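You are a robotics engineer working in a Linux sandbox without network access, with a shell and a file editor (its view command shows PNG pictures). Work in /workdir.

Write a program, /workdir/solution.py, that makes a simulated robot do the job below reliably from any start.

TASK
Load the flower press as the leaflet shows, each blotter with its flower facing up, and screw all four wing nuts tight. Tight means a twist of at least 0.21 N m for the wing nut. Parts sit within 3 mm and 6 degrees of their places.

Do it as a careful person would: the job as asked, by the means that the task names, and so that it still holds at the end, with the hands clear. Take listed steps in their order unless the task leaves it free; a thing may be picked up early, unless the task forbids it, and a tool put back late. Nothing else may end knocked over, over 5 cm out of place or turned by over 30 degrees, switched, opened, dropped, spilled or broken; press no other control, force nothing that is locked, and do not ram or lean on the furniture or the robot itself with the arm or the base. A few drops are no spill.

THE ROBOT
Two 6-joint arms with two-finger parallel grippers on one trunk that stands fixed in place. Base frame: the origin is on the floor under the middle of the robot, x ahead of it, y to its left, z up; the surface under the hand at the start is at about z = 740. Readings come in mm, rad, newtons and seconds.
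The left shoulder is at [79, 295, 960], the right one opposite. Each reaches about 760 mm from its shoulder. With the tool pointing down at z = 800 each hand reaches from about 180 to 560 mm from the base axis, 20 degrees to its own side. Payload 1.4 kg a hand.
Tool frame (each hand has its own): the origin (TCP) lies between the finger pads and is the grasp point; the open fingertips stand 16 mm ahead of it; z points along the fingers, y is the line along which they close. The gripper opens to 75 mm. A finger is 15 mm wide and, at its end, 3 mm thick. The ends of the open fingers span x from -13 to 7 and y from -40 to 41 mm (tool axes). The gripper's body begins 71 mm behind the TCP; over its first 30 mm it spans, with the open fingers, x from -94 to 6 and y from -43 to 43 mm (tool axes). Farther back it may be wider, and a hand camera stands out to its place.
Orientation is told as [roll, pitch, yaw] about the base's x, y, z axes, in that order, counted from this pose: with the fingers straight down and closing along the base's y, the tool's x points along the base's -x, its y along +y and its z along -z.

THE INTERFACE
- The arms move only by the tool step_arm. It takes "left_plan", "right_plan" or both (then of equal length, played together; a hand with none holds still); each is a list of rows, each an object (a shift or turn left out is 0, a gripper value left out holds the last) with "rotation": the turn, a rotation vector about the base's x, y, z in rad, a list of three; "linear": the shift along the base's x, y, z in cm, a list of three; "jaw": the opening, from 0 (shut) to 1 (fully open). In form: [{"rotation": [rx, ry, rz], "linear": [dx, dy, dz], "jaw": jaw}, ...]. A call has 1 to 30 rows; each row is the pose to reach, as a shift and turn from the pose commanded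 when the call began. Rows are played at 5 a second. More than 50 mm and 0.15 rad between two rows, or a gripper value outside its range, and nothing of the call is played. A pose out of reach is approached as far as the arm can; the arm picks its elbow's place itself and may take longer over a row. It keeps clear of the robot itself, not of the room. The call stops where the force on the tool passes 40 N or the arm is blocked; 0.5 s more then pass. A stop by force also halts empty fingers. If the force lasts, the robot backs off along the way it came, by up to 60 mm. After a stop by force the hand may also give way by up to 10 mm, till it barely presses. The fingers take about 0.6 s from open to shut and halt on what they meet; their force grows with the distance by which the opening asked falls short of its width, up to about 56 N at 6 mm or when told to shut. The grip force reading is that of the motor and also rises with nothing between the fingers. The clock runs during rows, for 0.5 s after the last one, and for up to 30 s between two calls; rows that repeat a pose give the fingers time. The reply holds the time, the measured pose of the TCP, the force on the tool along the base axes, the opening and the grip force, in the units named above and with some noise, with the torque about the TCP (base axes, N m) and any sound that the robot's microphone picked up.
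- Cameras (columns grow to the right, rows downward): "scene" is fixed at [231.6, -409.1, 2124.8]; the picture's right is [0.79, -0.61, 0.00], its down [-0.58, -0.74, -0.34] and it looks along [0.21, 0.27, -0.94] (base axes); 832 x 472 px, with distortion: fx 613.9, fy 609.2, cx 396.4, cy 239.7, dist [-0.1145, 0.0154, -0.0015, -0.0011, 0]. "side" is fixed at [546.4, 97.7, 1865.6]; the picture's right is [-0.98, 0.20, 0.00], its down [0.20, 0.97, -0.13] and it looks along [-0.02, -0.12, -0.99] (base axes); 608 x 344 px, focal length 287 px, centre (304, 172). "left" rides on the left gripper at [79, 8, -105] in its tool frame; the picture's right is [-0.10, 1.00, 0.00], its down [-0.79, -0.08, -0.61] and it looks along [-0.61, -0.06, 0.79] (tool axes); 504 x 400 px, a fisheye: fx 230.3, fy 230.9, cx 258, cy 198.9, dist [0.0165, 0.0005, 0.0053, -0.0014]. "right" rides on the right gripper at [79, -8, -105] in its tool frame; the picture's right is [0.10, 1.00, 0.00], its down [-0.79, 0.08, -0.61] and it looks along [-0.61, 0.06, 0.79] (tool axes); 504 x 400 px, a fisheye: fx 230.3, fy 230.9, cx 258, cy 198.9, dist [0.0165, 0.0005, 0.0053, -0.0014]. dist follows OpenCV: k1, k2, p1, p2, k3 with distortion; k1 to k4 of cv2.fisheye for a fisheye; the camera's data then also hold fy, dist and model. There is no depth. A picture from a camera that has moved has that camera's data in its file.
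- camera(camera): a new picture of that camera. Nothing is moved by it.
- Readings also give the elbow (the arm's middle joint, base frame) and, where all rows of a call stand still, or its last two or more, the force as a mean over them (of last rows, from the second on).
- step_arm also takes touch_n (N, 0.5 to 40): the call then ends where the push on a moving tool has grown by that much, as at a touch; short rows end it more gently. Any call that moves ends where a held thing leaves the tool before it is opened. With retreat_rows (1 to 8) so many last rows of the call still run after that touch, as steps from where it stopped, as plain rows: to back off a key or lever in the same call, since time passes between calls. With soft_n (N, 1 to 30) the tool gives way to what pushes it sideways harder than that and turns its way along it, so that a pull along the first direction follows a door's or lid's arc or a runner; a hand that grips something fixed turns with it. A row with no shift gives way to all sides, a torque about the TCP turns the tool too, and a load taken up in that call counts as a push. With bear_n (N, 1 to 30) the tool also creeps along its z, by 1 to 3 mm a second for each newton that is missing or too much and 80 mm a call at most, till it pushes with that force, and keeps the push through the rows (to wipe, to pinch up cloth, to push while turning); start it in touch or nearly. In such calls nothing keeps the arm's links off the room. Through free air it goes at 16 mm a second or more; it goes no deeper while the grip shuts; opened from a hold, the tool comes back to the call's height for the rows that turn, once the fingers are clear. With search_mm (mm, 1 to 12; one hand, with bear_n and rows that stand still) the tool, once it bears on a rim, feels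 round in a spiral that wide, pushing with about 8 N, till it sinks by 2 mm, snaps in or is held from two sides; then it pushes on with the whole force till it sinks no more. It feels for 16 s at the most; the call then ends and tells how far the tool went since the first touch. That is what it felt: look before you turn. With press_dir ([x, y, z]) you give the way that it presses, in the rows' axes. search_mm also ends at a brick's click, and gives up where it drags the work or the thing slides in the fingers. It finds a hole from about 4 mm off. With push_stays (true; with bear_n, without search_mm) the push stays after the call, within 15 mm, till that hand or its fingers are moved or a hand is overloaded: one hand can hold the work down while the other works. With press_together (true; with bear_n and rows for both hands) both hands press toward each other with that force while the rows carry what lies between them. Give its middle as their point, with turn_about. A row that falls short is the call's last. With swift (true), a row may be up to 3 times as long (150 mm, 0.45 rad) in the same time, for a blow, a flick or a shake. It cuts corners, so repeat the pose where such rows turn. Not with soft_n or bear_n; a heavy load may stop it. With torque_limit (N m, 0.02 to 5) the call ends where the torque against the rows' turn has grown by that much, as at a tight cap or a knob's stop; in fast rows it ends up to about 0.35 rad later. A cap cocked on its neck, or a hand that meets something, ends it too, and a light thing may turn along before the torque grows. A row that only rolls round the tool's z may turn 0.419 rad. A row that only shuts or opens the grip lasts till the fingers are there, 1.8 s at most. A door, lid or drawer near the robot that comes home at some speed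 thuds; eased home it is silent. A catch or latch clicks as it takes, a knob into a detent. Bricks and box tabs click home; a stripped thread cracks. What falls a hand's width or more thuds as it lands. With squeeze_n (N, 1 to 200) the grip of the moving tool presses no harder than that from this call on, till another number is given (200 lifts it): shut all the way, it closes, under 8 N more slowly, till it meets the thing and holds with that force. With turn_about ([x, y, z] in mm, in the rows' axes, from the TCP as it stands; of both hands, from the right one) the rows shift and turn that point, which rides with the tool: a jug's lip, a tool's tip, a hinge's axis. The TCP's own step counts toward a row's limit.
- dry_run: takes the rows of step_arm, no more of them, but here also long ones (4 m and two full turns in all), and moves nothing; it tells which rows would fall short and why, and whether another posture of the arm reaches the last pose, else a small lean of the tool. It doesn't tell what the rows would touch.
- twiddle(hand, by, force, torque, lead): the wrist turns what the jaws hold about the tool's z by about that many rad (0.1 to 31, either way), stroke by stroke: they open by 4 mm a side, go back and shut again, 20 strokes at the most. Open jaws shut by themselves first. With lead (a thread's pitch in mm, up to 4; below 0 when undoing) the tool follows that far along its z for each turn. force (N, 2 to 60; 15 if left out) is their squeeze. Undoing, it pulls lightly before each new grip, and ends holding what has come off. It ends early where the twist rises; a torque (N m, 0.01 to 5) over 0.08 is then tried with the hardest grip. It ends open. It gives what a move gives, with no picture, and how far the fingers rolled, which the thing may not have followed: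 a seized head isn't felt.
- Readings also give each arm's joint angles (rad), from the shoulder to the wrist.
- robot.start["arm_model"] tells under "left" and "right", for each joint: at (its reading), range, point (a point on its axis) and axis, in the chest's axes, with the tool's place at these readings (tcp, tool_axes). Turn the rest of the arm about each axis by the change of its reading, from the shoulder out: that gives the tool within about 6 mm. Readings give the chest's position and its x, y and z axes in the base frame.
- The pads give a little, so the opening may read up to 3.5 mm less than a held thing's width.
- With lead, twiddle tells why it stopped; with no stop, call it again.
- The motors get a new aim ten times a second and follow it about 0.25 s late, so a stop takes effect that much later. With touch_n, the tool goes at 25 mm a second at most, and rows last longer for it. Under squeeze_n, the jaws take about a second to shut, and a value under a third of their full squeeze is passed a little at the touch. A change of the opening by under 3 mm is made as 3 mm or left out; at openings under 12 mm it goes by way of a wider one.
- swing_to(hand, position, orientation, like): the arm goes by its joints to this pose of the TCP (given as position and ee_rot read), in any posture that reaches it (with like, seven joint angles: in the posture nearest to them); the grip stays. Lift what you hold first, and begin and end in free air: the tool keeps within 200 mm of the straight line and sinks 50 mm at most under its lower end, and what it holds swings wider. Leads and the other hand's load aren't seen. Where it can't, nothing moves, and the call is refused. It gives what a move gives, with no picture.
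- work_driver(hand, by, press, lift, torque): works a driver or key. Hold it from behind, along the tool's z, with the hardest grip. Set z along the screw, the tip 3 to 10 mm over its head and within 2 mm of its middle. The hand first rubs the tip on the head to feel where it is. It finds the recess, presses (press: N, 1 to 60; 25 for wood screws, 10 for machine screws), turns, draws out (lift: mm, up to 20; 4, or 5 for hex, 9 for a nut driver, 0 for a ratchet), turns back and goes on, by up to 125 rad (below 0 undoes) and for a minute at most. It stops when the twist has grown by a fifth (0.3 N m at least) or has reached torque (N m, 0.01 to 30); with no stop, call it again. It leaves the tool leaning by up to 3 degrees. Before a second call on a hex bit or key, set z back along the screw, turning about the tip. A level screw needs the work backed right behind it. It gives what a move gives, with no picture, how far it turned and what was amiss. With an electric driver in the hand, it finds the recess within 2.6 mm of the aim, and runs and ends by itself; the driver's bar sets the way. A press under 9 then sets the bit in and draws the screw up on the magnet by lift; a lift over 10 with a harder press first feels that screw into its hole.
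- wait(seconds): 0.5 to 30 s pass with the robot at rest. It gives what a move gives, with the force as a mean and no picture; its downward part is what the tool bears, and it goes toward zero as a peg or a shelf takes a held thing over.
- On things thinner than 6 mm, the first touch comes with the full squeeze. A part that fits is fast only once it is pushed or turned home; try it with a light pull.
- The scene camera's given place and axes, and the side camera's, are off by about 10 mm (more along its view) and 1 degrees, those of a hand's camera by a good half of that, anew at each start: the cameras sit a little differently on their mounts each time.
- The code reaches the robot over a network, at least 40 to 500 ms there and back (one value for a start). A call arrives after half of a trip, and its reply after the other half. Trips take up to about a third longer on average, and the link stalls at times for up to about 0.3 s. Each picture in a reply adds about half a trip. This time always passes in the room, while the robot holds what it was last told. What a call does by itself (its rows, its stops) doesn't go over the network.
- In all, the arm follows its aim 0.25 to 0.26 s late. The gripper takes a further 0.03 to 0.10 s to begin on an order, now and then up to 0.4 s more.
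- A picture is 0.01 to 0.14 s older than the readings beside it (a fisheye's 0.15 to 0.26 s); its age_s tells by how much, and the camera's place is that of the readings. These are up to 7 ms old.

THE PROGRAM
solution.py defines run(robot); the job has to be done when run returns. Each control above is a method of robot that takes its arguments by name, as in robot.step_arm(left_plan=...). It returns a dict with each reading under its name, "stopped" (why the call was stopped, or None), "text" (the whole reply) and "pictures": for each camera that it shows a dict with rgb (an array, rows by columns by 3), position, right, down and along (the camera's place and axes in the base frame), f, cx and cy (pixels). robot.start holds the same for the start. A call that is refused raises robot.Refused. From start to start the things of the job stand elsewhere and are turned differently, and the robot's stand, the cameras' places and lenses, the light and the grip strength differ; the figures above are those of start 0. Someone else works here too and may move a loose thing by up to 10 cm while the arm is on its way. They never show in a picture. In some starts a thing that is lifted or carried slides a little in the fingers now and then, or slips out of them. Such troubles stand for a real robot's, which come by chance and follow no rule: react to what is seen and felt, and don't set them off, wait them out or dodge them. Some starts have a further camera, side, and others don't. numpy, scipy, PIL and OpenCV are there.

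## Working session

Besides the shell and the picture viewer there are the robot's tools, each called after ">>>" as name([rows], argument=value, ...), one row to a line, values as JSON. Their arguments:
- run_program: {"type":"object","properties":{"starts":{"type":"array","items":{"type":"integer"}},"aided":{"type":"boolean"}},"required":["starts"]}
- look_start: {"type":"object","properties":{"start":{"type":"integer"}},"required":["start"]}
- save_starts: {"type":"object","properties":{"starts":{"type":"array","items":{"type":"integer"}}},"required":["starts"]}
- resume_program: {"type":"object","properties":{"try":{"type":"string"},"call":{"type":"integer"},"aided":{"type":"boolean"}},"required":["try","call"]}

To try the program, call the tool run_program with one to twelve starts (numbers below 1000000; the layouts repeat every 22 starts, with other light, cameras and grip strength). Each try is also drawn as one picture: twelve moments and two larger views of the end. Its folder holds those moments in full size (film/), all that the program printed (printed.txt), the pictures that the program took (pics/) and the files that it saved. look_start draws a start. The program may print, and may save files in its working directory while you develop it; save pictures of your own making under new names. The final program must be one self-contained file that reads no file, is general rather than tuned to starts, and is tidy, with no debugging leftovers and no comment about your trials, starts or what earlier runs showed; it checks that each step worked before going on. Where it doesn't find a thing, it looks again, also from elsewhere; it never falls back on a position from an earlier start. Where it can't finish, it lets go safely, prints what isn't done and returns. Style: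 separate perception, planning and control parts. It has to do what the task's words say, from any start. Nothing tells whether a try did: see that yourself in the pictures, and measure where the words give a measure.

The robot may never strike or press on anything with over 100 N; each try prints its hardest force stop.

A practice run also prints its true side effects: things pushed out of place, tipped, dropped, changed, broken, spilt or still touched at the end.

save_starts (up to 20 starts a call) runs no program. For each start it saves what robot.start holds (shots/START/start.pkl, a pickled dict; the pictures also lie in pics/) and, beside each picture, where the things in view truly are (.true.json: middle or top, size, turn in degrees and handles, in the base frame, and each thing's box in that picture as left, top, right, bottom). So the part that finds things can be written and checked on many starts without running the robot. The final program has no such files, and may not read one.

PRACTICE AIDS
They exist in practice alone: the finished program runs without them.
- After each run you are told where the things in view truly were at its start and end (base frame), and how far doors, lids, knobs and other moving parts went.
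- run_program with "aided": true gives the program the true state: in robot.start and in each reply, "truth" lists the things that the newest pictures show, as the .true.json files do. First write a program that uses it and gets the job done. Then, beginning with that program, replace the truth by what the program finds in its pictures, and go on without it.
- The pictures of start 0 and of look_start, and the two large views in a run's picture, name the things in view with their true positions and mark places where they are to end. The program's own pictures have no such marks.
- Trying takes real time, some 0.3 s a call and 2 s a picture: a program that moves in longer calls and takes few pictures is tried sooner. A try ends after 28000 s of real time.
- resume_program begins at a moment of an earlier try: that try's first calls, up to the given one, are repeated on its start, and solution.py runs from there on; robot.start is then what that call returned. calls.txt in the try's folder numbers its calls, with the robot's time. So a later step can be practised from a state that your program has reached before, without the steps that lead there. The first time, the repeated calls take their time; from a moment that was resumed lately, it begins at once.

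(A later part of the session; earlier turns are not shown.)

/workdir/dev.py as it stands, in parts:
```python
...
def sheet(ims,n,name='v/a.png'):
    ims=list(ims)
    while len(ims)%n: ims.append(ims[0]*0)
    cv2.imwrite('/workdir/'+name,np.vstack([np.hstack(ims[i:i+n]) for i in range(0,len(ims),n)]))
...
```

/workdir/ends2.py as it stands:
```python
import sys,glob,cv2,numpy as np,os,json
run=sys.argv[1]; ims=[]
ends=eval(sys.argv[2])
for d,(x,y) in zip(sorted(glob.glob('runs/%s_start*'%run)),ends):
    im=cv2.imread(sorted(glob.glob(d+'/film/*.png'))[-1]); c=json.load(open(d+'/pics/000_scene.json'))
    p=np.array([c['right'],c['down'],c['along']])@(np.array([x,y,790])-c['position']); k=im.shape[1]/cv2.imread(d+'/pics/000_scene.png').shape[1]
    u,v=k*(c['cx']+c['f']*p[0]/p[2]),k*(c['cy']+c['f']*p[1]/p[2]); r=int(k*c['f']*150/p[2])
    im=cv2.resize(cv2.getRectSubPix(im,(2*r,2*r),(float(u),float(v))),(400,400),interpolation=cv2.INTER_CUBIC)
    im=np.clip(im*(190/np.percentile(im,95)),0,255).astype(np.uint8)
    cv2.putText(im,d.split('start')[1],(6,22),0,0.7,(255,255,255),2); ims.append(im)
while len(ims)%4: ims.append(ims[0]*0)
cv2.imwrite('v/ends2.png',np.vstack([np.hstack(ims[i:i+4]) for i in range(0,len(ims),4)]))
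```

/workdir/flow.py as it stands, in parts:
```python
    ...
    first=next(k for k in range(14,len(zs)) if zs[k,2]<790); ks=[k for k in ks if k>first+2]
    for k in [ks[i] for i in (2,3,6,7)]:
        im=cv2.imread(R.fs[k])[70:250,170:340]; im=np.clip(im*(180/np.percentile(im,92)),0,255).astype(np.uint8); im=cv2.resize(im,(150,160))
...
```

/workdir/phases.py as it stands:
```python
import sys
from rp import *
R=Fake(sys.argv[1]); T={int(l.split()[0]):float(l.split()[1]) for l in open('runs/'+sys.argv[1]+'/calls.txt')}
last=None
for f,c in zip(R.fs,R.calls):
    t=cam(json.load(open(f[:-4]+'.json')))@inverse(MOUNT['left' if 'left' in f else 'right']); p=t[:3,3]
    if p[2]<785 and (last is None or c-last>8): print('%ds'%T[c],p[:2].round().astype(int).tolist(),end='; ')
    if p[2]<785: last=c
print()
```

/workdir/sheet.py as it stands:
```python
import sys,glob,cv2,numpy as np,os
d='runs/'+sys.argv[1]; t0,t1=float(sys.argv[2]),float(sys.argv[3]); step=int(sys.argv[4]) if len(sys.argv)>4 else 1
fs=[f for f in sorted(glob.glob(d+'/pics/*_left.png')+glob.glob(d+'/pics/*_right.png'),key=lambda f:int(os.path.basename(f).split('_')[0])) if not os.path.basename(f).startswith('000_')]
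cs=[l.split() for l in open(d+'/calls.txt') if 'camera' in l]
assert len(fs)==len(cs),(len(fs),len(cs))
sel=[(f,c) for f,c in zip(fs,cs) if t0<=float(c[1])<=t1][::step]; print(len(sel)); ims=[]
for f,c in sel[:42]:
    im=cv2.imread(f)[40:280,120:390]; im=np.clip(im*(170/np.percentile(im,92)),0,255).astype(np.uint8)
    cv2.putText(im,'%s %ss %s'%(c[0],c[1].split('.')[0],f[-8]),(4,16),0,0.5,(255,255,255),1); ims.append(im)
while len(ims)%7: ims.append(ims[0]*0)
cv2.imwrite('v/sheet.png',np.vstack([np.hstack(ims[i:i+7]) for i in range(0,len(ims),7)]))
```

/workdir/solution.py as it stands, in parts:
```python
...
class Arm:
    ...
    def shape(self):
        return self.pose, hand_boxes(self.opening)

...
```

>>> run_program(starts=[188,189,190,191,192,193,194,195,196,197,198,199])

```text
start 188: the program ran to its end; ended at 2025 s after 1105 calls; force stops 0; side effects: none; picture: runs/050_start188/film.png
truly, at the start (base frame, mm): press base middle [555.0, 146.0, 774.0], turned -91.0 degrees; felt pad middle [538.0, 593.0, 756.0], turned -90.0 degrees; pink flower blotter middle [509.0, -181.0, 755.0], turned -92.0 degrees; felt pad middle [538.0, 527.0, 756.0], turned -90.0 degrees; yellow flower blotter middle [511.0, -115.0, 755.0], turned -92.0 degrees; press board middle [538.0, 329.0, 759.0], turned -90.0 degrees; felt pad middle [538.0, 461.0, 756.0], turned -90.0 degrees; blue flower blotter middle [504.0, -313.0, 755.0], turned -92.0 degrees; felt pad middle [538.0, 395.0, 756.0], turned -90.0 degrees; purple flower blotter middle [506.0, -247.0, 755.0], turned -92.0 degrees; press board middle [513.0, -49.0, 759.0], turned -92.0 degrees; brass washer middle [518.0, 274.0, 754.0], turned -90.0 degrees; brass washer middle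 [558.0, 274.0, 754.0], turned -90.0 degrees; brass washer middle [495.0, 6.0, 754.0], turned -92.0 degrees; brass washer middle [535.0, 5.0, 754.0], turned -92.0 degrees; wing nut middle [478.0, 274.0, 753.0], turned -90.0 degrees
truly, at the end (base frame, mm): press base middle [538.0, 137.0, 774.0], turned -90.0 degrees; felt pad middle [539.0, 93.0, 775.0], turned -90.0 degrees; pink flower blotter middle [539.0, 181.0, 770.0], turned -90.0 degrees; felt pad middle [538.0, 181.0, 775.0], turned -90.0 degrees; yellow flower blotter middle [539.0, 182.0, 780.0], turned -90.0 degrees; press board middle [539.0, 182.0, 788.0], turned -90.0 degrees; felt pad middle [539.0, 93.0, 765.0], turned -90.0 degrees; blue flower blotter middle [538.0, 93.0, 770.0], turned -90.0 degrees; felt pad middle [539.0, 181.0, 765.0], turned -90.0 degrees; purple flower blotter middle [539.0, 93.0, 780.0], turned -90.0 degrees; press board middle [539.0, 92.0, 788.0], turned -89.0 degrees; brass washer middle [596.0, 182.0, 795.0], turned -91.0 degrees; brass washer middle [481.0, 92.0, 794.0], turned -44.0 degrees; brass washer middle [480.0, 182.0, 795.0], turned -33.0 degrees; brass washer middle [597.0, 92.0, 795.0], turned -98.0 degrees; wing nut middle [596.0, 181.0, 803.0], turned -128.0 degrees
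The press is loaded and all four wing nuts are tight.

start 189: the program ran to its end; ended at 2605 s after 1359 calls; force stops 0; side effects: none; picture: runs/050_start189/film.png
truly, at the start (base frame, mm): press base middle [556.0, 80.0, 774.0], turned -90.0 degrees; felt pad middle [538.0, 543.0, 756.0], turned -90.0 degrees; pink flower blotter middle [538.0, -232.0, 755.0], turned -90.0 degrees; felt pad middle [538.0, 477.0, 756.0], turned -90.0 degrees; yellow flower blotter middle [538.0, -166.0, 755.0], turned -90.0 degrees; press board middle [538.0, 279.0, 759.0], turned -90.0 degrees; felt pad middle [538.0, 411.0, 756.0], turned -90.0 degrees; blue flower blotter middle [538.0, -363.0, 755.0], turned -90.0 degrees; felt pad middle [538.0, 345.0, 756.0], turned -90.0 degrees; purple flower blotter middle [538.0, -298.0, 755.0], turned -90.0 degrees; press board middle [541.0, -54.0, 759.0], turned -83.0 degrees; brass washer middle [518.0, 224.0, 754.0], turned -90.0 degrees; brass washer middle [558.0, 224.0, 754.0], turned -90.0 degrees; wing nut middle [478.0, 224.0, 753.0], turned -90.0 degrees; wing nut middle [598.0, 224.0, 753.0], turned -90.0 degrees; wing nut middle [435.0, -23.0, 746.0], turned 68.0 degrees
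truly, at the end (base frame, mm): press base middle [532.0, 72.0, 774.0], turned -92.0 degrees; felt pad middle [530.0, 28.0, 775.0], turned -92.0 degrees; pink flower blotter middle [534.0, 116.0, 770.0], turned -92.0 degrees; felt pad middle [534.0, 116.0, 775.0], turned -92.0 degrees; yellow flower blotter middle [535.0, 117.0, 780.0], turned -92.0 degrees; press board middle [530.0, 27.0, 788.0], turned -92.0 degrees; felt pad middle [530.0, 27.0, 765.0], turned -92.0 degrees; blue flower blotter middle [530.0, 27.0, 770.0], turned -92.0 degrees; felt pad middle [534.0, 116.0, 765.0], turned -92.0 degrees; purple flower blotter middle [531.0, 27.0, 780.0], turned -92.0 degrees; press board middle [534.0, 117.0, 788.0], turned -92.0 degrees; brass washer middle [592.0, 115.0, 795.0], turned -94.0 degrees; brass washer middle [475.0, 118.0, 795.0], turned -153.0 degrees; brass washer middle [473.0, 30.0, 795.0], turned -55.0 degrees; wing nut middle [592.0, 114.0, 803.0], turned -133.0 degrees; wing nut middle [589.0, 26.0, 803.0], turned -135.0 degrees
The press is loaded and all four wing nuts are tight.

start 190: the program ran to its end; ended at 2035 s after 1134 calls; force stops 0; side effects: none; picture: runs/050_start190/film.png
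truly, at the start (base frame, mm): press base middle [517.0, -59.0, 774.0], turned -98.0 degrees; felt pad middle [538.0, 393.0, 756.0], turned -90.0 degrees; pink flower blotter middle [519.0, -381.0, 755.0], turned -88.0 degrees; felt pad middle [538.0, 327.0, 756.0], turned -90.0 degrees; yellow flower blotter middle [517.0, -315.0, 755.0], turned -88.0 degrees; press board middle [538.0, 129.0, 759.0], turned -90.0 degrees; felt pad middle [538.0, 261.0, 756.0], turned -90.0 degrees; blue flower blotter middle [522.0, -513.0, 755.0], turned -88.0 degrees; felt pad middle [538.0, 195.0, 756.0], turned -90.0 degrees; purple flower blotter middle [520.0, -447.0, 755.0], turned -88.0 degrees; press board middle [468.0, -259.0, 758.0], turned -96.0 degrees; brass washer middle [518.0, 74.0, 754.0], turned -90.0 degrees; brass washer middle [558.0, 74.0, 754.0], turned -90.0 degrees; brass washer middle [493.0, -194.0, 754.0], turned -88.0 degrees; brass washer middle [533.0, -193.0, 754.0], turned -88.0 degrees; wing nut middle [478.0, 74.0, 753.0], turned -90.0 degrees
truly, at the end (base frame, mm): press base middle [503.0, -57.0, 774.0], turned -95.0 degrees; felt pad middle [499.0, -101.0, 775.0], turned -95.0 degrees; pink flower blotter middle [507.0, -13.0, 770.0], turned -95.0 degrees; felt pad middle [507.0, -13.0, 775.0], turned -95.0 degrees; yellow flower blotter middle [507.0, -14.0, 780.0], turned -95.0 degrees; press board middle [506.0, -12.0, 788.0], turned -96.0 degrees; felt pad middle [499.0, -100.0, 765.0], turned -95.0 degrees; blue flower blotter middle [498.0, -101.0, 770.0], turned -95.0 degrees; felt pad middle [506.0, -13.0, 765.0], turned -95.0 degrees; purple flower blotter middle [499.0, -100.0, 780.0], turned -95.0 degrees; press board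 middle [498.0, -102.0, 788.0], turned -95.0 degrees; brass washer middle [564.0, -18.0, 794.0], turned -98.0 degrees; brass washer middle [449.0, -7.0, 795.0], turned -163.0 degrees; brass washer middle [441.0, -96.0, 795.0], turned -95.0 degrees; wing nut middle [564.0, -18.0, 803.0], turned 162.0 degrees; wing nut middle [441.0, -96.0, 803.0], turned 160.0 degrees
While trying to put the left felt on: the left hand stopped in row 7 (left hand): the held thing left the tool.
The press is loaded and all four wing nuts are tight.

start 191: the program ran to its end; ended at 2150 s after 1250 calls; force stops 0; side effects: none; picture: runs/050_start191/film.png
truly, at the start (base frame, mm): press base middle [510.0, -10.0, 774.0], turned -89.0 degrees; felt pad middle [488.0, 443.0, 756.0], turned -90.0 degrees; pink flower blotter middle [487.0, -327.0, 755.0], turned -87.0 degrees; felt pad middle [488.0, 377.0, 756.0], turned -90.0 degrees; yellow flower blotter middle [484.0, -261.0, 755.0], turned -87.0 degrees; press board middle [488.0, 179.0, 759.0], turned -90.0 degrees; felt pad middle [488.0, 311.0, 756.0], turned -90.0 degrees; blue flower blotter middle [493.0, -459.0, 755.0], turned -87.0 degrees; felt pad middle [488.0, 245.0, 756.0], turned -90.0 degrees; purple flower blotter middle [490.0, -393.0, 755.0], turned -87.0 degrees; press board middle [480.0, -195.0, 759.0], turned -87.0 degrees; brass washer middle [468.0, 124.0, 754.0], turned -90.0 degrees; brass washer middle [508.0, 124.0, 754.0], turned -90.0 degrees; brass washer middle [458.0, -141.0, 754.0], turned -87.0 degrees; brass washer middle [498.0, -139.0, 754.0], turned -87.0 degrees; wing nut middle [552.0, 107.0, 751.0], turned -9.0 degrees
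truly, at the end (base frame, mm): press base middle [492.0, -5.0, 774.0], turned -91.0 degrees; felt pad middle [491.0, -49.0, 775.0], turned -91.0 degrees; pink flower blotter middle [492.0, 38.0, 770.0], turned -91.0 degrees; felt pad middle [492.0, 39.0, 775.0], turned -91.0 degrees; yellow flower blotter middle [493.0, 40.0, 780.0], turned -91.0 degrees; press board middle [493.0, 40.0, 788.0], turned -91.0 degrees; felt pad middle [491.0, -49.0, 765.0], turned -91.0 degrees; blue flower blotter middle [492.0, -49.0, 770.0], turned -91.0 degrees; felt pad middle [493.0, 39.0, 765.0], turned -91.0 degrees; purple flower blotter middle [491.0, -49.0, 780.0], turned -91.0 degrees; press board middle [491.0, -50.0, 788.0], turned -91.0 degrees; brass washer middle [551.0, 38.0, 795.0], turned -93.0 degrees; brass washer middle [434.0, 41.0, 795.0], turned -93.0 degrees; brass washer middle [549.0, -51.0, 795.0], turned -103.0 degrees; brass washer middle [433.0, -48.0, 795.0], turned -122.0 degrees; wing nut middle [549.0, -50.0, 803.0], turned 104.0 degrees
While trying to put the left felt on: the left hand stopped in row 7 (left hand): the held thing left the tool.
While trying to put the far right nut on: the nut isn't where it was seen.
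The press is loaded and all four wing nuts are tight.

start 192: the program ran to its end; ended at 2142 s after 1198 calls; force stops 0; side effects: none; picture: runs/050_start192/film.png
truly, at the start (base frame, mm): press base middle [532.0, -8.0, 774.0], turned -90.0 degrees; felt pad middle [538.0, 443.0, 756.0], turned -90.0 degrees; pink flower blotter middle [522.0, -323.0, 755.0], turned -88.0 degrees; felt pad middle [538.0, 377.0, 756.0], turned -90.0 degrees; yellow flower blotter middle [519.0, -257.0, 755.0], turned -88.0 degrees; press board middle [538.0, 179.0, 759.0], turned -90.0 degrees; felt pad middle [538.0, 311.0, 756.0], turned -90.0 degrees; blue flower blotter middle [526.0, -455.0, 755.0], turned -88.0 degrees; felt pad middle [538.0, 245.0, 756.0], turned -90.0 degrees; purple flower blotter middle [524.0, -389.0, 755.0], turned -88.0 degrees; press board middle [517.0, -191.0, 759.0], turned -88.0 degrees; brass washer middle [518.0, 124.0, 754.0], turned -90.0 degrees; brass washer middle [558.0, 124.0, 754.0], turned -90.0 degrees; brass washer middle [495.0, -137.0, 754.0], turned -88.0 degrees; brass washer middle [535.0, -135.0, 754.0], turned -88.0 degrees; wing nut middle [478.0, 124.0, 753.0], turned -90.0 degrees
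truly, at the end (base frame, mm): press base middle [514.0, -1.0, 774.0], turned -89.0 degrees; felt pad middle [514.0, -45.0, 775.0], turned -89.0 degrees; pink flower blotter middle [514.0, 43.0, 770.0], turned -89.0 degrees; felt pad middle [514.0, 44.0, 775.0], turned -89.0 degrees; yellow flower blotter middle [514.0, 44.0, 780.0], turned -89.0 degrees; press board middle [513.0, 44.0, 788.0], turned -89.0 degrees; felt pad middle [515.0, -46.0, 765.0], turned -89.0 degrees; blue flower blotter middle [514.0, -46.0, 770.0], turned -89.0 degrees; felt pad middle [514.0, 43.0, 765.0], turned -89.0 degrees; purple flower blotter middle [515.0, -46.0, 780.0], turned -89.0 degrees; press board middle [515.0, -46.0, 788.0], turned -89.0 degrees; brass washer middle [457.0, -46.0, 794.0], turned -165.0 degrees; brass washer middle [455.0, 43.0, 795.0], turned -88.0 degrees; brass washer middle [573.0, -44.0, 795.0], turned -86.0 degrees; wing nut middle [571.0, 45.0, 803.0], turned -130.0 degrees; wing nut middle [457.0, -46.0, 803.0], turned 42.0 degrees
The press is loaded and all four wing nuts are tight.

start 193: the program ran to its end; ended at 1926 s after 1148 calls; force stops 0; side effects: none; picture: runs/050_start193/film.png
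truly, at the start (base frame, mm): press base middle [449.0, 139.0, 774.0], turned -93.0 degrees; felt pad middle [438.0, 593.0, 756.0], turned -90.0 degrees; pink flower blotter middle [408.0, -179.0, 755.0], turned -90.0 degrees; felt pad middle [438.0, 527.0, 756.0], turned -90.0 degrees; yellow flower blotter middle [408.0, -113.0, 755.0], turned -90.0 degrees; press board middle [438.0, 329.0, 759.0], turned -90.0 degrees; felt pad middle [438.0, 461.0, 756.0], turned -90.0 degrees; blue flower blotter middle [408.0, -311.0, 755.0], turned -90.0 degrees; felt pad middle [438.0, 395.0, 756.0], turned -90.0 degrees; purple flower blotter middle [408.0, -245.0, 755.0], turned -90.0 degrees; press board middle [408.0, -47.0, 759.0], turned -90.0 degrees; brass washer middle [418.0, 274.0, 754.0], turned -90.0 degrees; brass washer middle [458.0, 274.0, 754.0], turned -90.0 degrees; brass washer middle [387.0, 8.0, 754.0], turned -90.0 degrees; brass washer middle [427.0, 8.0, 754.0], turned -90.0 degrees; wing nut middle [378.0, 274.0, 753.0], turned -90.0 degrees
truly, at the end (base frame, mm): press base middle [429.0, 131.0, 774.0], turned -92.0 degrees; felt pad middle [427.0, 86.0, 775.0], turned -92.0 degrees; pink flower blotter middle [429.0, 174.0, 770.0], turned -92.0 degrees; felt pad middle [429.0, 175.0, 775.0], turned -92.0 degrees; yellow flower blotter middle [431.0, 175.0, 780.0], turned -92.0 degrees; press board middle [430.0, 176.0, 788.0], turned -92.0 degrees; felt pad middle [429.0, 87.0, 765.0], turned -92.0 degrees; blue flower blotter middle [428.0, 86.0, 770.0], turned -92.0 degrees; felt pad middle [430.0, 175.0, 765.0], turned -92.0 degrees; purple flower blotter middle [428.0, 87.0, 780.0], turned -92.0 degrees; press board middle [427.0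, 87.0, 788.0], turned -92.0 degrees; brass washer middle [373.0, 177.0, 795.0], turned -93.0 degrees; brass washer middle [370.0, 88.0, 795.0], turned -93.0 degrees; wing nut middle [488.0, 173.0, 803.0], turned -132.0 degrees; wing nut middle [372.0, 176.0, 803.0], turned -131.0 degrees; wing nut middle [370.0, 89.0, 803.0], turned 43.0 degrees
The press is loaded and all four wing nuts are tight.

start 194: the program ran to its end; ended at 2390 s after 1223 calls; force stops 0; side effects: none; picture: runs/050_start194/film.png
truly, at the start (base frame, mm): press base middle [539.0, 87.0, 774.0], turned -89.0 degrees; felt pad middle [538.0, 543.0, 756.0], turned -90.0 degrees; pink flower blotter middle [535.0, -231.0, 755.0], turned -85.0 degrees; felt pad middle [538.0, 477.0, 756.0], turned -90.0 degrees; yellow flower blotter middle [530.0, -166.0, 755.0], turned -85.0 degrees; press board middle [538.0, 279.0, 759.0], turned -90.0 degrees; felt pad middle [538.0, 411.0, 756.0], turned -90.0 degrees; blue flower blotter middle [547.0, -363.0, 755.0], turned -85.0 degrees; felt pad middle [538.0, 345.0, 756.0], turned -90.0 degrees; purple flower blotter middle [541.0, -297.0, 755.0], turned -85.0 degrees; press board middle [524.0, -100.0, 759.0], turned -85.0 degrees; brass washer middle [518.0, 224.0, 754.0], turned -90.0 degrees; brass washer middle [558.0, 224.0, 754.0], turned -90.0 degrees; brass washer middle [499.0, -47.0, 754.0], turned -85.0 degrees; brass washer middle [539.0, -43.0, 754.0], turned -85.0 degrees; wing nut middle [464.0, 208.0, 751.0], turned -100.0 degrees
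truly, at the end (base frame, mm): press base middle [519.0, 82.0, 774.0], turned -91.0 degrees; felt pad middle [520.0, 38.0, 775.0], turned -91.0 degrees; pink flower blotter middle [520.0, 125.0, 770.0], turned -91.0 degrees; felt pad middle [519.0, 126.0, 775.0], turned -90.0 degrees; yellow flower blotter middle [520.0, 127.0, 780.0], turned -90.0 degrees; press board middle [521.0, 127.0, 788.0], turned -91.0 degrees; felt pad middle [519.0, 38.0, 765.0], turned -90.0 degrees; blue flower blotter middle [519.0, 38.0, 770.0], turned -91.0 degrees; felt pad middle [520.0, 125.0, 765.0], turned -91.0 degrees; purple flower blotter middle [519.0, 38.0, 780.0], turned -90.0 degrees; press board middle [519.0, 37.0, 788.0], turned -91.0 degrees; brass washer middle [578.0, 126.0, 795.0], turned -92.0 degrees; brass washer middle [461.0, 38.0, 795.0], turned -152.0 degrees; brass washer middle [462.0, 127.0, 795.0], turned -28.0 degrees; brass washer middle [577.0, 37.0, 795.0], turned -107.0 degrees; wing nut middle [577.0, 38.0, 803.0], turned 66.0 degrees
The press is loaded and all four wing nuts are tight.

start 195: the program ran to its end; ended at 2414 s after 1205 calls; force stops 0; side effects: none; picture: runs/050_start195/film.png
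truly, at the start (base frame, mm): press base middle [550.0, 140.0, 774.0], turned -90.0 degrees; felt pad middle [538.0, 593.0, 756.0], turned -90.0 degrees; pink flower blotter middle [526.0, -172.0, 755.0], turned -93.0 degrees; felt pad middle [538.0, 527.0, 756.0], turned -90.0 degrees; yellow flower blotter middle [529.0, -106.0, 755.0], turned -93.0 degrees; press board middle [538.0, 329.0, 759.0], turned -90.0 degrees; felt pad middle [538.0, 461.0, 756.0], turned -90.0 degrees; blue flower blotter middle [518.0, -304.0, 755.0], turned -93.0 degrees; felt pad middle [538.0, 395.0, 756.0], turned -90.0 degrees; purple flower blotter middle [522.0, -238.0, 755.0], turned -93.0 degrees; press board middle [533.0, -40.0, 759.0], turned -93.0 degrees; brass washer middle [518.0, 274.0, 754.0], turned -90.0 degrees; brass washer middle [558.0, 274.0, 754.0], turned -90.0 degrees; brass washer middle [516.0, 16.0, 754.0], turned -93.0 degrees; brass washer middle [556.0, 14.0, 754.0], turned -93.0 degrees; wing nut middle [478.0, 274.0, 753.0], turned -90.0 degrees
truly, at the end (base frame, mm): press base middle [539.0, 141.0, 774.0], turned -91.0 degrees; felt pad middle [538.0, 97.0, 775.0], turned -90.0 degrees; pink flower blotter middle [540.0, 185.0, 770.0], turned -91.0 degrees; felt pad middle [540.0, 184.0, 775.0], turned -91.0 degrees; yellow flower blotter middle [540.0, 186.0, 780.0], turned -91.0 degrees; press board middle [538.0, 95.0, 788.0], turned -90.0 degrees; felt pad middle [539.0, 97.0, 765.0], turned -91.0 degrees; blue flower blotter middle [538.0, 96.0, 770.0], turned -91.0 degrees; felt pad middle [539.0, 184.0, 765.0], turned -91.0 degrees; purple flower blotter middle [539.0, 96.0, 780.0], turned -91.0 degrees; press board middle [539.0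, 186.0, 788.0], turned -91.0 degrees; brass washer middle [481.0, 96.0, 795.0], turned -153.0 degrees; brass washer middle [598.0, 185.0, 795.0], turned -97.0 degrees; brass washer middle [482.0, 186.0, 795.0], turned -154.0 degrees; wing nut middle [482.0, 185.0, 803.0], turned -130.0 degrees; wing nut middle [481.0, 97.0, 803.0], turned 48.0 degrees
The press is loaded and all four wing nuts are tight.

start 196: the program ran to its end; ended at 2082 s after 1257 calls; force stops 0; side effects: none; picture: runs/050_start196/film.png
truly, at the start (base frame, mm): press base middle [497.0, 139.0, 774.0], turned -88.0 degrees; felt pad middle [488.0, 593.0, 756.0], turned -90.0 degrees; pink flower blotter middle [477.0, -178.0, 755.0], turned -90.0 degrees; felt pad middle [488.0, 527.0, 756.0], turned -90.0 degrees; yellow flower blotter middle [477.0, -112.0, 755.0], turned -90.0 degrees; press board middle [488.0, 329.0, 759.0], turned -90.0 degrees; felt pad middle [488.0, 461.0, 756.0], turned -90.0 degrees; blue flower blotter middle [476.0, -310.0, 755.0], turned -90.0 degrees; felt pad middle [488.0, 395.0, 756.0], turned -90.0 degrees; purple flower blotter middle [476.0, -244.0, 755.0], turned -90.0 degrees; press board middle [478.0, -46.0, 759.0], turned -90.0 degrees; brass washer middle [468.0, 274.0, 754.0], turned -90.0 degrees; brass washer middle [508.0, 274.0, 754.0], turned -90.0 degrees; brass washer middle [458.0, 9.0, 754.0], turned -90.0 degrees; brass washer middle [498.0, 9.0, 754.0], turned -90.0 degrees; wing nut middle [428.0, 274.0, 753.0], turned -90.0 degrees
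truly, at the end (base frame, mm): press base middle [482.0, 134.0, 774.0], turned -90.0 degrees; felt pad middle [483.0, 90.0, 775.0], turned -90.0 degrees; pink flower blotter middle [482.0, 179.0, 770.0], turned -90.0 degrees; felt pad middle [483.0, 178.0, 775.0], turned -89.0 degrees; yellow flower blotter middle [483.0, 179.0, 780.0], turned -89.0 degrees; press board middle [481.0, 180.0, 788.0], turned -90.0 degrees; felt pad middle [483.0, 90.0, 765.0], turned -89.0 degrees; blue flower blotter middle [483.0, 90.0, 770.0], turned -89.0 degrees; felt pad middle [481.0, 179.0, 765.0], turned -90.0 degrees; purple flower blotter middle [482.0, 90.0, 780.0], turned -89.0 degrees; press board middle [482.0, 90.0, 788.0], turned -89.0 degrees; brass washer middle [424.0, 179.0, 795.0], turned -92.0 degrees; brass washer middle [425.0, 89.0, 795.0], turned -75.0 degrees; wing nut middle [540.0, 179.0, 803.0], turned -130.0 degrees; wing nut middle [425.0, 90.0, 803.0], turned -134.0 degrees; wing nut middle [424.0, 178.0, 803.0], turned -131.0 degrees
The press is loaded and all four wing nuts are tight.

start 197: the program ran to its end; ended at 2201 s after 1140 calls; force stops 0; side effects: none; picture: runs/050_start197/film.png
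truly, at the start (base frame, mm): press base middle [544.0, 142.0, 774.0], turned -98.0 degrees; felt pad middle [538.0, 593.0, 756.0], turned -90.0 degrees; pink flower blotter middle [538.0, -181.0, 755.0], turned -90.0 degrees; felt pad middle [538.0, 527.0, 756.0], turned -90.0 degrees; yellow flower blotter middle [538.0, -115.0, 755.0], turned -90.0 degrees; press board middle [538.0, 329.0, 759.0], turned -90.0 degrees; felt pad middle [538.0, 461.0, 756.0], turned -90.0 degrees; blue flower blotter middle [538.0, -313.0, 755.0], turned -90.0 degrees; felt pad middle [538.0, 395.0, 756.0], turned -90.0 degrees; purple flower blotter middle [538.0, -247.0, 755.0], turned -90.0 degrees; press board middle [538.0, -49.0, 759.0], turned -90.0 degrees; brass washer middle [518.0, 274.0, 754.0], turned -90.0 degrees; brass washer middle [558.0, 274.0, 754.0], turned -90.0 degrees; brass washer middle [518.0, 6.0, 754.0], turned -90.0 degrees; brass washer middle [558.0, 6.0, 754.0], turned -90.0 degrees; wing nut middle [478.0, 274.0, 753.0], turned -90.0 degrees
truly, at the end (base frame, mm): press base middle [520.0, 132.0, 774.0], turned -97.0 degrees; felt pad middle [514.0, 88.0, 775.0], turned -97.0 degrees; pink flower blotter middle [525.0, 175.0, 770.0], turned -97.0 degrees; felt pad middle [524.0, 175.0, 775.0], turned -97.0 degrees; yellow flower blotter middle [526.0, 175.0, 780.0], turned -96.0 degrees; press board middle [515.0, 87.0, 788.0], turned -96.0 degrees; felt pad middle [515.0, 88.0, 765.0], turned -97.0 degrees; blue flower blotter middle [514.0, 88.0, 770.0], turned -97.0 degrees; felt pad middle [525.0, 175.0, 765.0], turned -97.0 degrees; purple flower blotter middle [515.0, 88.0, 780.0], turned -97.0 degrees; press board middle [526.0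, 177.0, 788.0], turned -97.0 degrees; brass washer middle [457.0, 94.0, 795.0], turned -67.0 degrees; brass washer middle [583.0, 169.0, 795.0], turned -101.0 degrees; brass washer middle [468.0, 182.0, 795.0], turned -137.0 degrees; wing nut middle [572.0, 81.0, 803.0], turned -79.0 degrees; wing nut middle [457.0, 95.0, 803.0], turned -121.0 degrees
The press is loaded and all four wing nuts are tight.

start 198: the program ran to its end; ended at 1981 s after 1151 calls; force stops 0; side effects: none; picture: runs/050_start198/film.png
truly, at the start (base frame, mm): press base middle [537.0, 3.0, 774.0], turned -89.0 degrees; felt pad middle [538.0, 443.0, 756.0], turned -90.0 degrees; pink flower blotter middle [538.0, -331.0, 755.0], turned -90.0 degrees; felt pad middle [538.0, 377.0, 756.0], turned -90.0 degrees; yellow flower blotter middle [538.0, -265.0, 755.0], turned -90.0 degrees; press board middle [538.0, 179.0, 759.0], turned -90.0 degrees; felt pad middle [538.0, 311.0, 756.0], turned -90.0 degrees; blue flower blotter middle [538.0, -463.0, 755.0], turned -90.0 degrees; felt pad middle [538.0, 245.0, 756.0], turned -90.0 degrees; purple flower blotter middle [538.0, -397.0, 755.0], turned -90.0 degrees; press board middle [538.0, -199.0, 759.0], turned -90.0 degrees; brass washer middle [518.0, 124.0, 754.0], turned -90.0 degrees; brass washer middle [558.0, 124.0, 754.0], turned -90.0 degrees; brass washer middle [518.0, -144.0, 754.0], turned -90.0 degrees; brass washer middle [558.0, -144.0, 754.0], turned -90.0 degrees; wing nut middle [478.0, 124.0, 753.0], turned -90.0 degrees
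truly, at the end (base frame, mm): press base middle [522.0, 1.0, 774.0], turned -91.0 degrees; felt pad middle [521.0, -43.0, 775.0], turned -91.0 degrees; pink flower blotter middle [523.0, 44.0, 770.0], turned -91.0 degrees; felt pad middle [524.0, 45.0, 775.0], turned -91.0 degrees; yellow flower blotter middle [523.0, 44.0, 780.0], turned -91.0 degrees; press board middle [523.0, 46.0, 788.0], turned -92.0 degrees; felt pad middle [522.0, -43.0, 765.0], turned -91.0 degrees; blue flower blotter middle [521.0, -42.0, 770.0], turned -91.0 degrees; felt pad middle [523.0, 44.0, 765.0], turned -91.0 degrees; purple flower blotter middle [521.0, -43.0, 780.0], turned -91.0 degrees; press board middle [521.0, -45.0, 788.0], turned -91.0 degrees; brass washer middle [581.0, 45.0, 795.0], turned -95.0 degrees; brass washer middle [465.0, 46.0, 795.0], turned -155.0 degrees; brass washer middle [463.0, -43.0, 795.0], turned -33.0 degrees; wing nut middle [581.0, 44.0, 803.0], turned -137.0 degrees; wing nut middle [465.0, 46.0, 803.0], turned 168.0 degrees
While trying to put the near right nut on: the fingers didn't get hold of the nut.
The press is loaded and all four wing nuts are tight.

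start 199: the program ran to its end; ended at 2375 s after 1218 calls; force stops 0; side effects: none; picture: runs/050_start199/film.png
truly, at the start (base frame, mm): press base middle [545.0, -73.0, 774.0], turned -90.0 degrees; felt pad middle [488.0, 393.0, 756.0], turned -90.0 degrees; pink flower blotter middle [493.0, -382.0, 755.0], turned -90.0 degrees; felt pad middle [488.0, 327.0, 756.0], turned -90.0 degrees; yellow flower blotter middle [492.0, -316.0, 755.0], turned -90.0 degrees; press board middle [488.0, 129.0, 759.0], turned -90.0 degrees; felt pad middle [488.0, 261.0, 756.0], turned -90.0 degrees; blue flower blotter middle [494.0, -514.0, 755.0], turned -90.0 degrees; felt pad middle [488.0, 195.0, 756.0], turned -90.0 degrees; purple flower blotter middle [493.0, -448.0, 755.0], turned -90.0 degrees; press board middle [492.0, -250.0, 759.0], turned -90.0 degrees; brass washer middle [468.0, 74.0, 754.0], turned -90.0 degrees; brass washer middle [508.0, 74.0, 754.0], turned -90.0 degrees; brass washer middle [472.0, -195.0, 754.0], turned -90.0 degrees; brass washer middle [512.0, -195.0, 754.0], turned -90.0 degrees; wing nut middle [428.0, 74.0, 753.0], turned -90.0 degrees
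truly, at the end (base frame, mm): press base middle [530.0, -66.0, 774.0], turned -90.0 degrees; felt pad middle [530.0, -110.0, 775.0], turned -90.0 degrees; pink flower blotter middle [530.0, -22.0, 770.0], turned -90.0 degrees; felt pad middle [530.0, -23.0, 775.0], turned -90.0 degrees; yellow flower blotter middle [529.0, -21.0, 780.0], turned -90.0 degrees; press board middle [529.0, -20.0, 788.0], turned -90.0 degrees; felt pad middle [530.0, -110.0, 765.0], turned -90.0 degrees; blue flower blotter middle [530.0, -109.0, 770.0], turned -90.0 degrees; felt pad middle [530.0, -22.0, 765.0], turned -90.0 degrees; purple flower blotter middle [529.0, -110.0, 780.0], turned -90.0 degrees; press board middle [529.0, -111.0, 788.0], turned -90.0 degrees; brass washer middle [472.0, -21.0, 795.0], turned -94.0 degrees; brass washer middle [587.0, -110.0, 795.0], turned -89.0 degrees; brass washer middle [472.0, -109.0, 795.0], turned -92.0 degrees; wing nut middle [588.0, -22.0, 803.0], turned -101.0 degrees; wing nut middle [472.0, -110.0, 803.0], turned -135.0 degrees
The press is loaded and all four wing nuts are tight.
```

```bash
cd /workdir; cmp solution.py runs/050_start188/solution.py && echo same
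python ends2.py 050 "[(538,137),(532,72),(503,-57),(492,-5),(514,-1),(429,131),(519,82),(539,141),(482,134),(520,132),(522,1),(530,-66)]"; python flow.py 050; for s in 190 191; do python phases.py 050_start$s | cut -c1-260; done
```

```text
same
127s [538, 198]; 166s [538, 263]; 190s [345, -39]; 212s [519, -381]; 258s [521, -518]; 314s [537, 327]; 375s [538, 396]; 438s [547, -313]; 483s [520, -450]; 532s [538, 133]; 575s [469, -258]; 617s [518, 78]; 652s [558, 80]; 692s [494, -193]; 733s [534, -191]; 
130s [488, 242]; 166s [489, 312]; 191s [333, -54]; 211s [486, -326]; 256s [493, -453]; 306s [487, 378]; 345s [488, 448]; 389s [483, -261]; 427s [491, -389]; 467s [487, 175]; 506s [480, -196]; 548s [468, 118]; 595s [509, 119]; 641s [458, -145]; 680s [498, -142]
```

View /workdir/v/ends2.png

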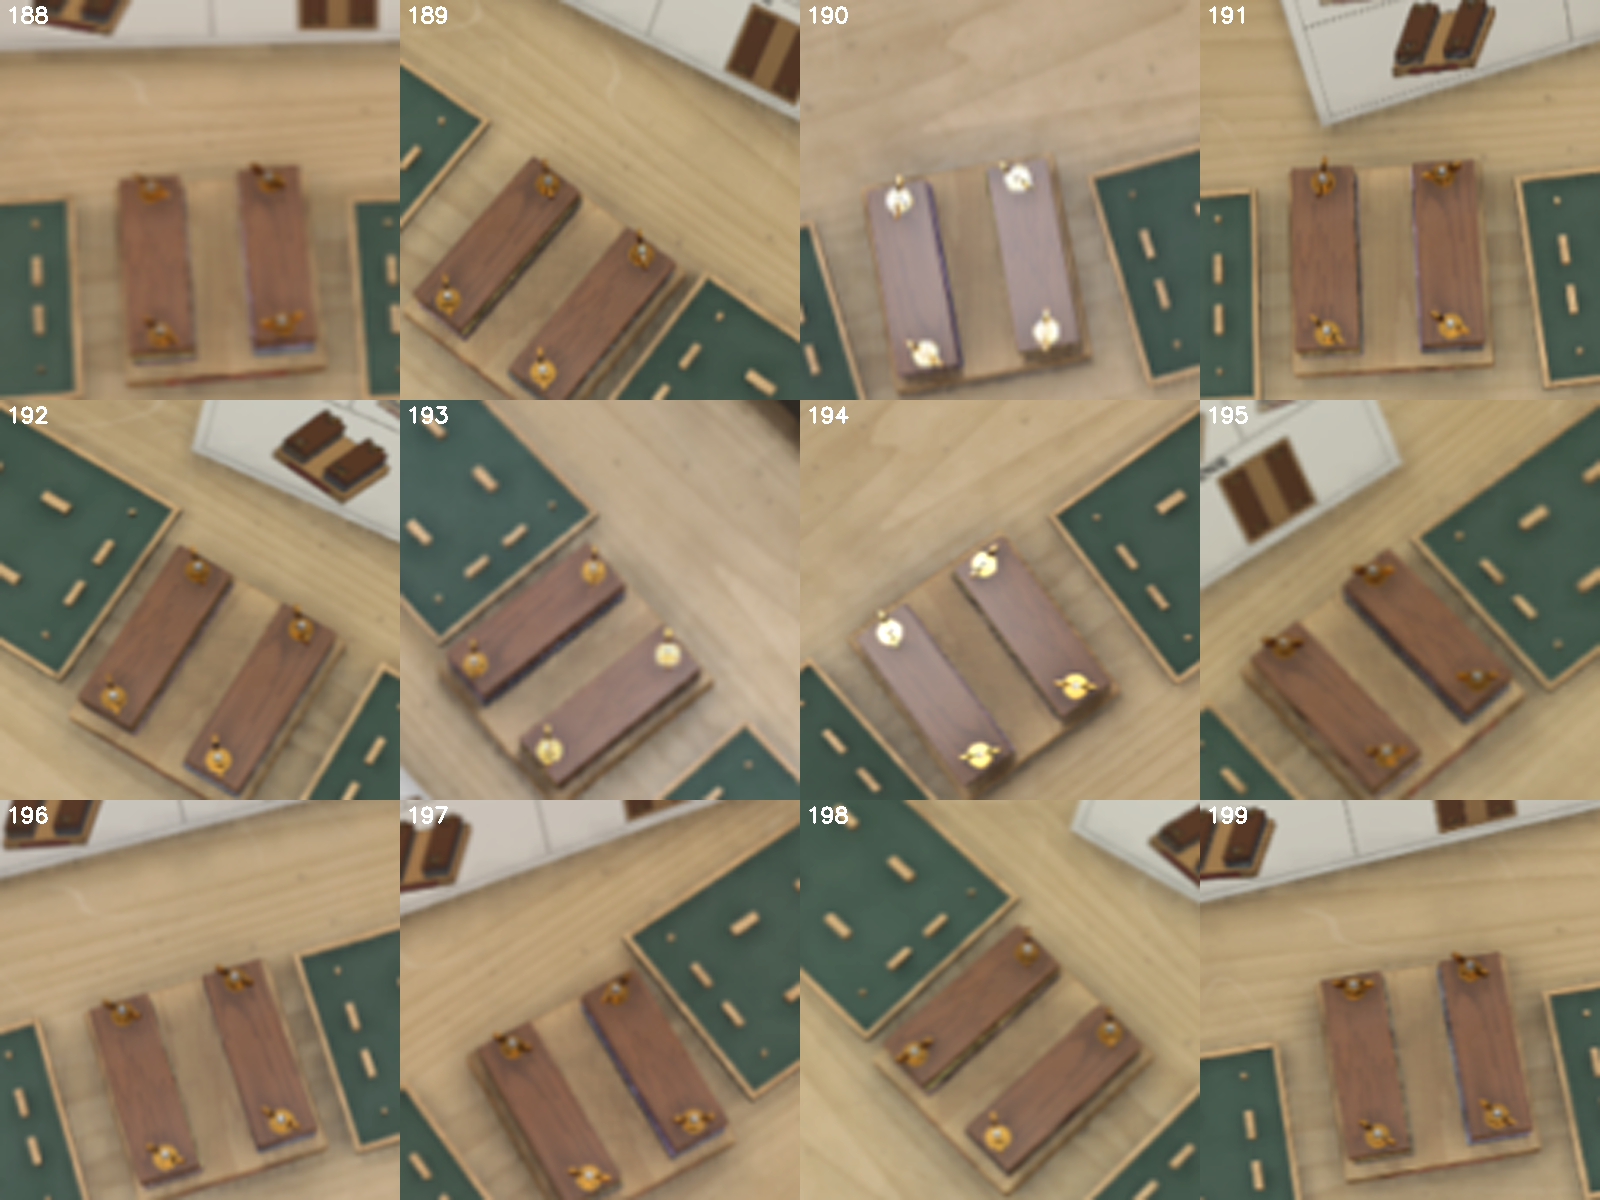

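View /workdir/v/flow.png

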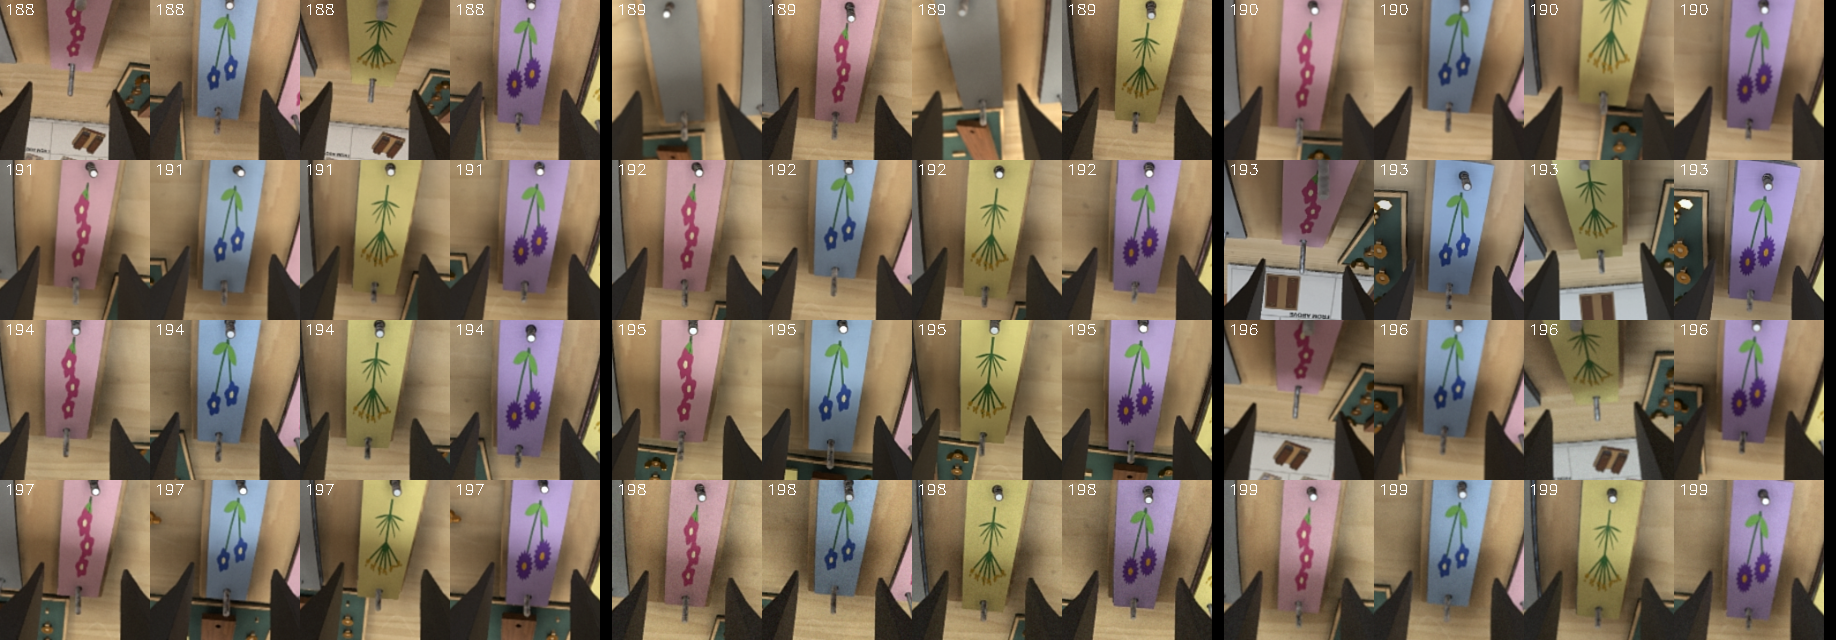

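```bash
cd /workdir && sed 's/(2,3,6,7)/(3,4,7,8)/' flow.py > flow1.py && python flow1.py 050 189 && python sheet.py 050_start190 312 345 1; cp v/sheet.png v/s1.png; python sheet.py 050_start191 304 338 1; cp v/sheet.png v/s2.png; python -c "
import cv2,numpy as np
f=cv2.imread('v/flow.png'); f=np.pad(f,((0,0),(0,1890-f.shape[1]),(0,0)))
cv2.imwrite('v/sheet.png',np.vstack([f]+[cv2.imread('v/s%d.png'%i)[:480] for i in (1,2)]))"
grep -nE "open\(|pickle|truth|imread|imwrite|import os|import sys|TODO|debug|trial|start [0-9]" solution.py; grep -n "print(" solution.py; grep -n "^ *#" solution.py | grep -v "====" ; wc -l solution.py
```

```text
8
9
2451:                print(f"While trying to {title}: {trouble}.")
2464:                    print(f"While freeing the {hand.name} hand: {trouble}.")
2589:                print(f"While parking the {hand.name} hand: {trouble}.")
2592:            print(f"Not done: {'; '.join(left_over)}.")
2594:            print("The press is loaded and all four wing nuts are tight.")
17:# Geometry
137:# The kit and the hand: shapes, colours and the leaflet's recipe
140:# The layers from the bottom up, for the left and for the right stack.
157:# The table stands between two walls. The arms go so far beyond a tray's middle, or the robot's until that is known.
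162:# Colours as multiples of the table's, which cancels the light and the camera's cast.
168:# A finger at levels along the tool's z: x of its back, and its thickness. Its front is flat.
173:# The fingertips touch a little beyond the end of the outline that the camera sees.
227:# The corners of the brass things' convex parts. A nut's origin is the top of its hub; its wings lie along y.
370:# Perception: pictures, and fitting the shapes to the edges in them
657:# Perception: one estimate of the arms' errors and of all the things, refined by every picture
663:    # Rows: joint offsets, sag per N m, backlash, twist of the arm's root, twist of the tool, and what is
664:    # left over at the present posture.
678:    # The hand's outermost points, the camera first. Each has to stay ahead of the trunk's beam or above it.
1003:# Perception: finding the things whose place isn't known
1361:# Planning: where parts belong, how to take them, where to put them, and the ways there
1365:# Where the base is worked on: before both hands, or farther from the trunk if it has to stay on one side.
1370:# From where the gripper's body to where its camera would meet the table.
1375:# How far the hand may trail its command while it drags the base.
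1785:# Control: one hand's moves, grips and looks
1965:# Control: looking round, moving parts and turning nuts
2276:    # The torques are as read, which includes about 0.04 N m of the wrist's own friction.
2407:# The job
2602 solution.py
```

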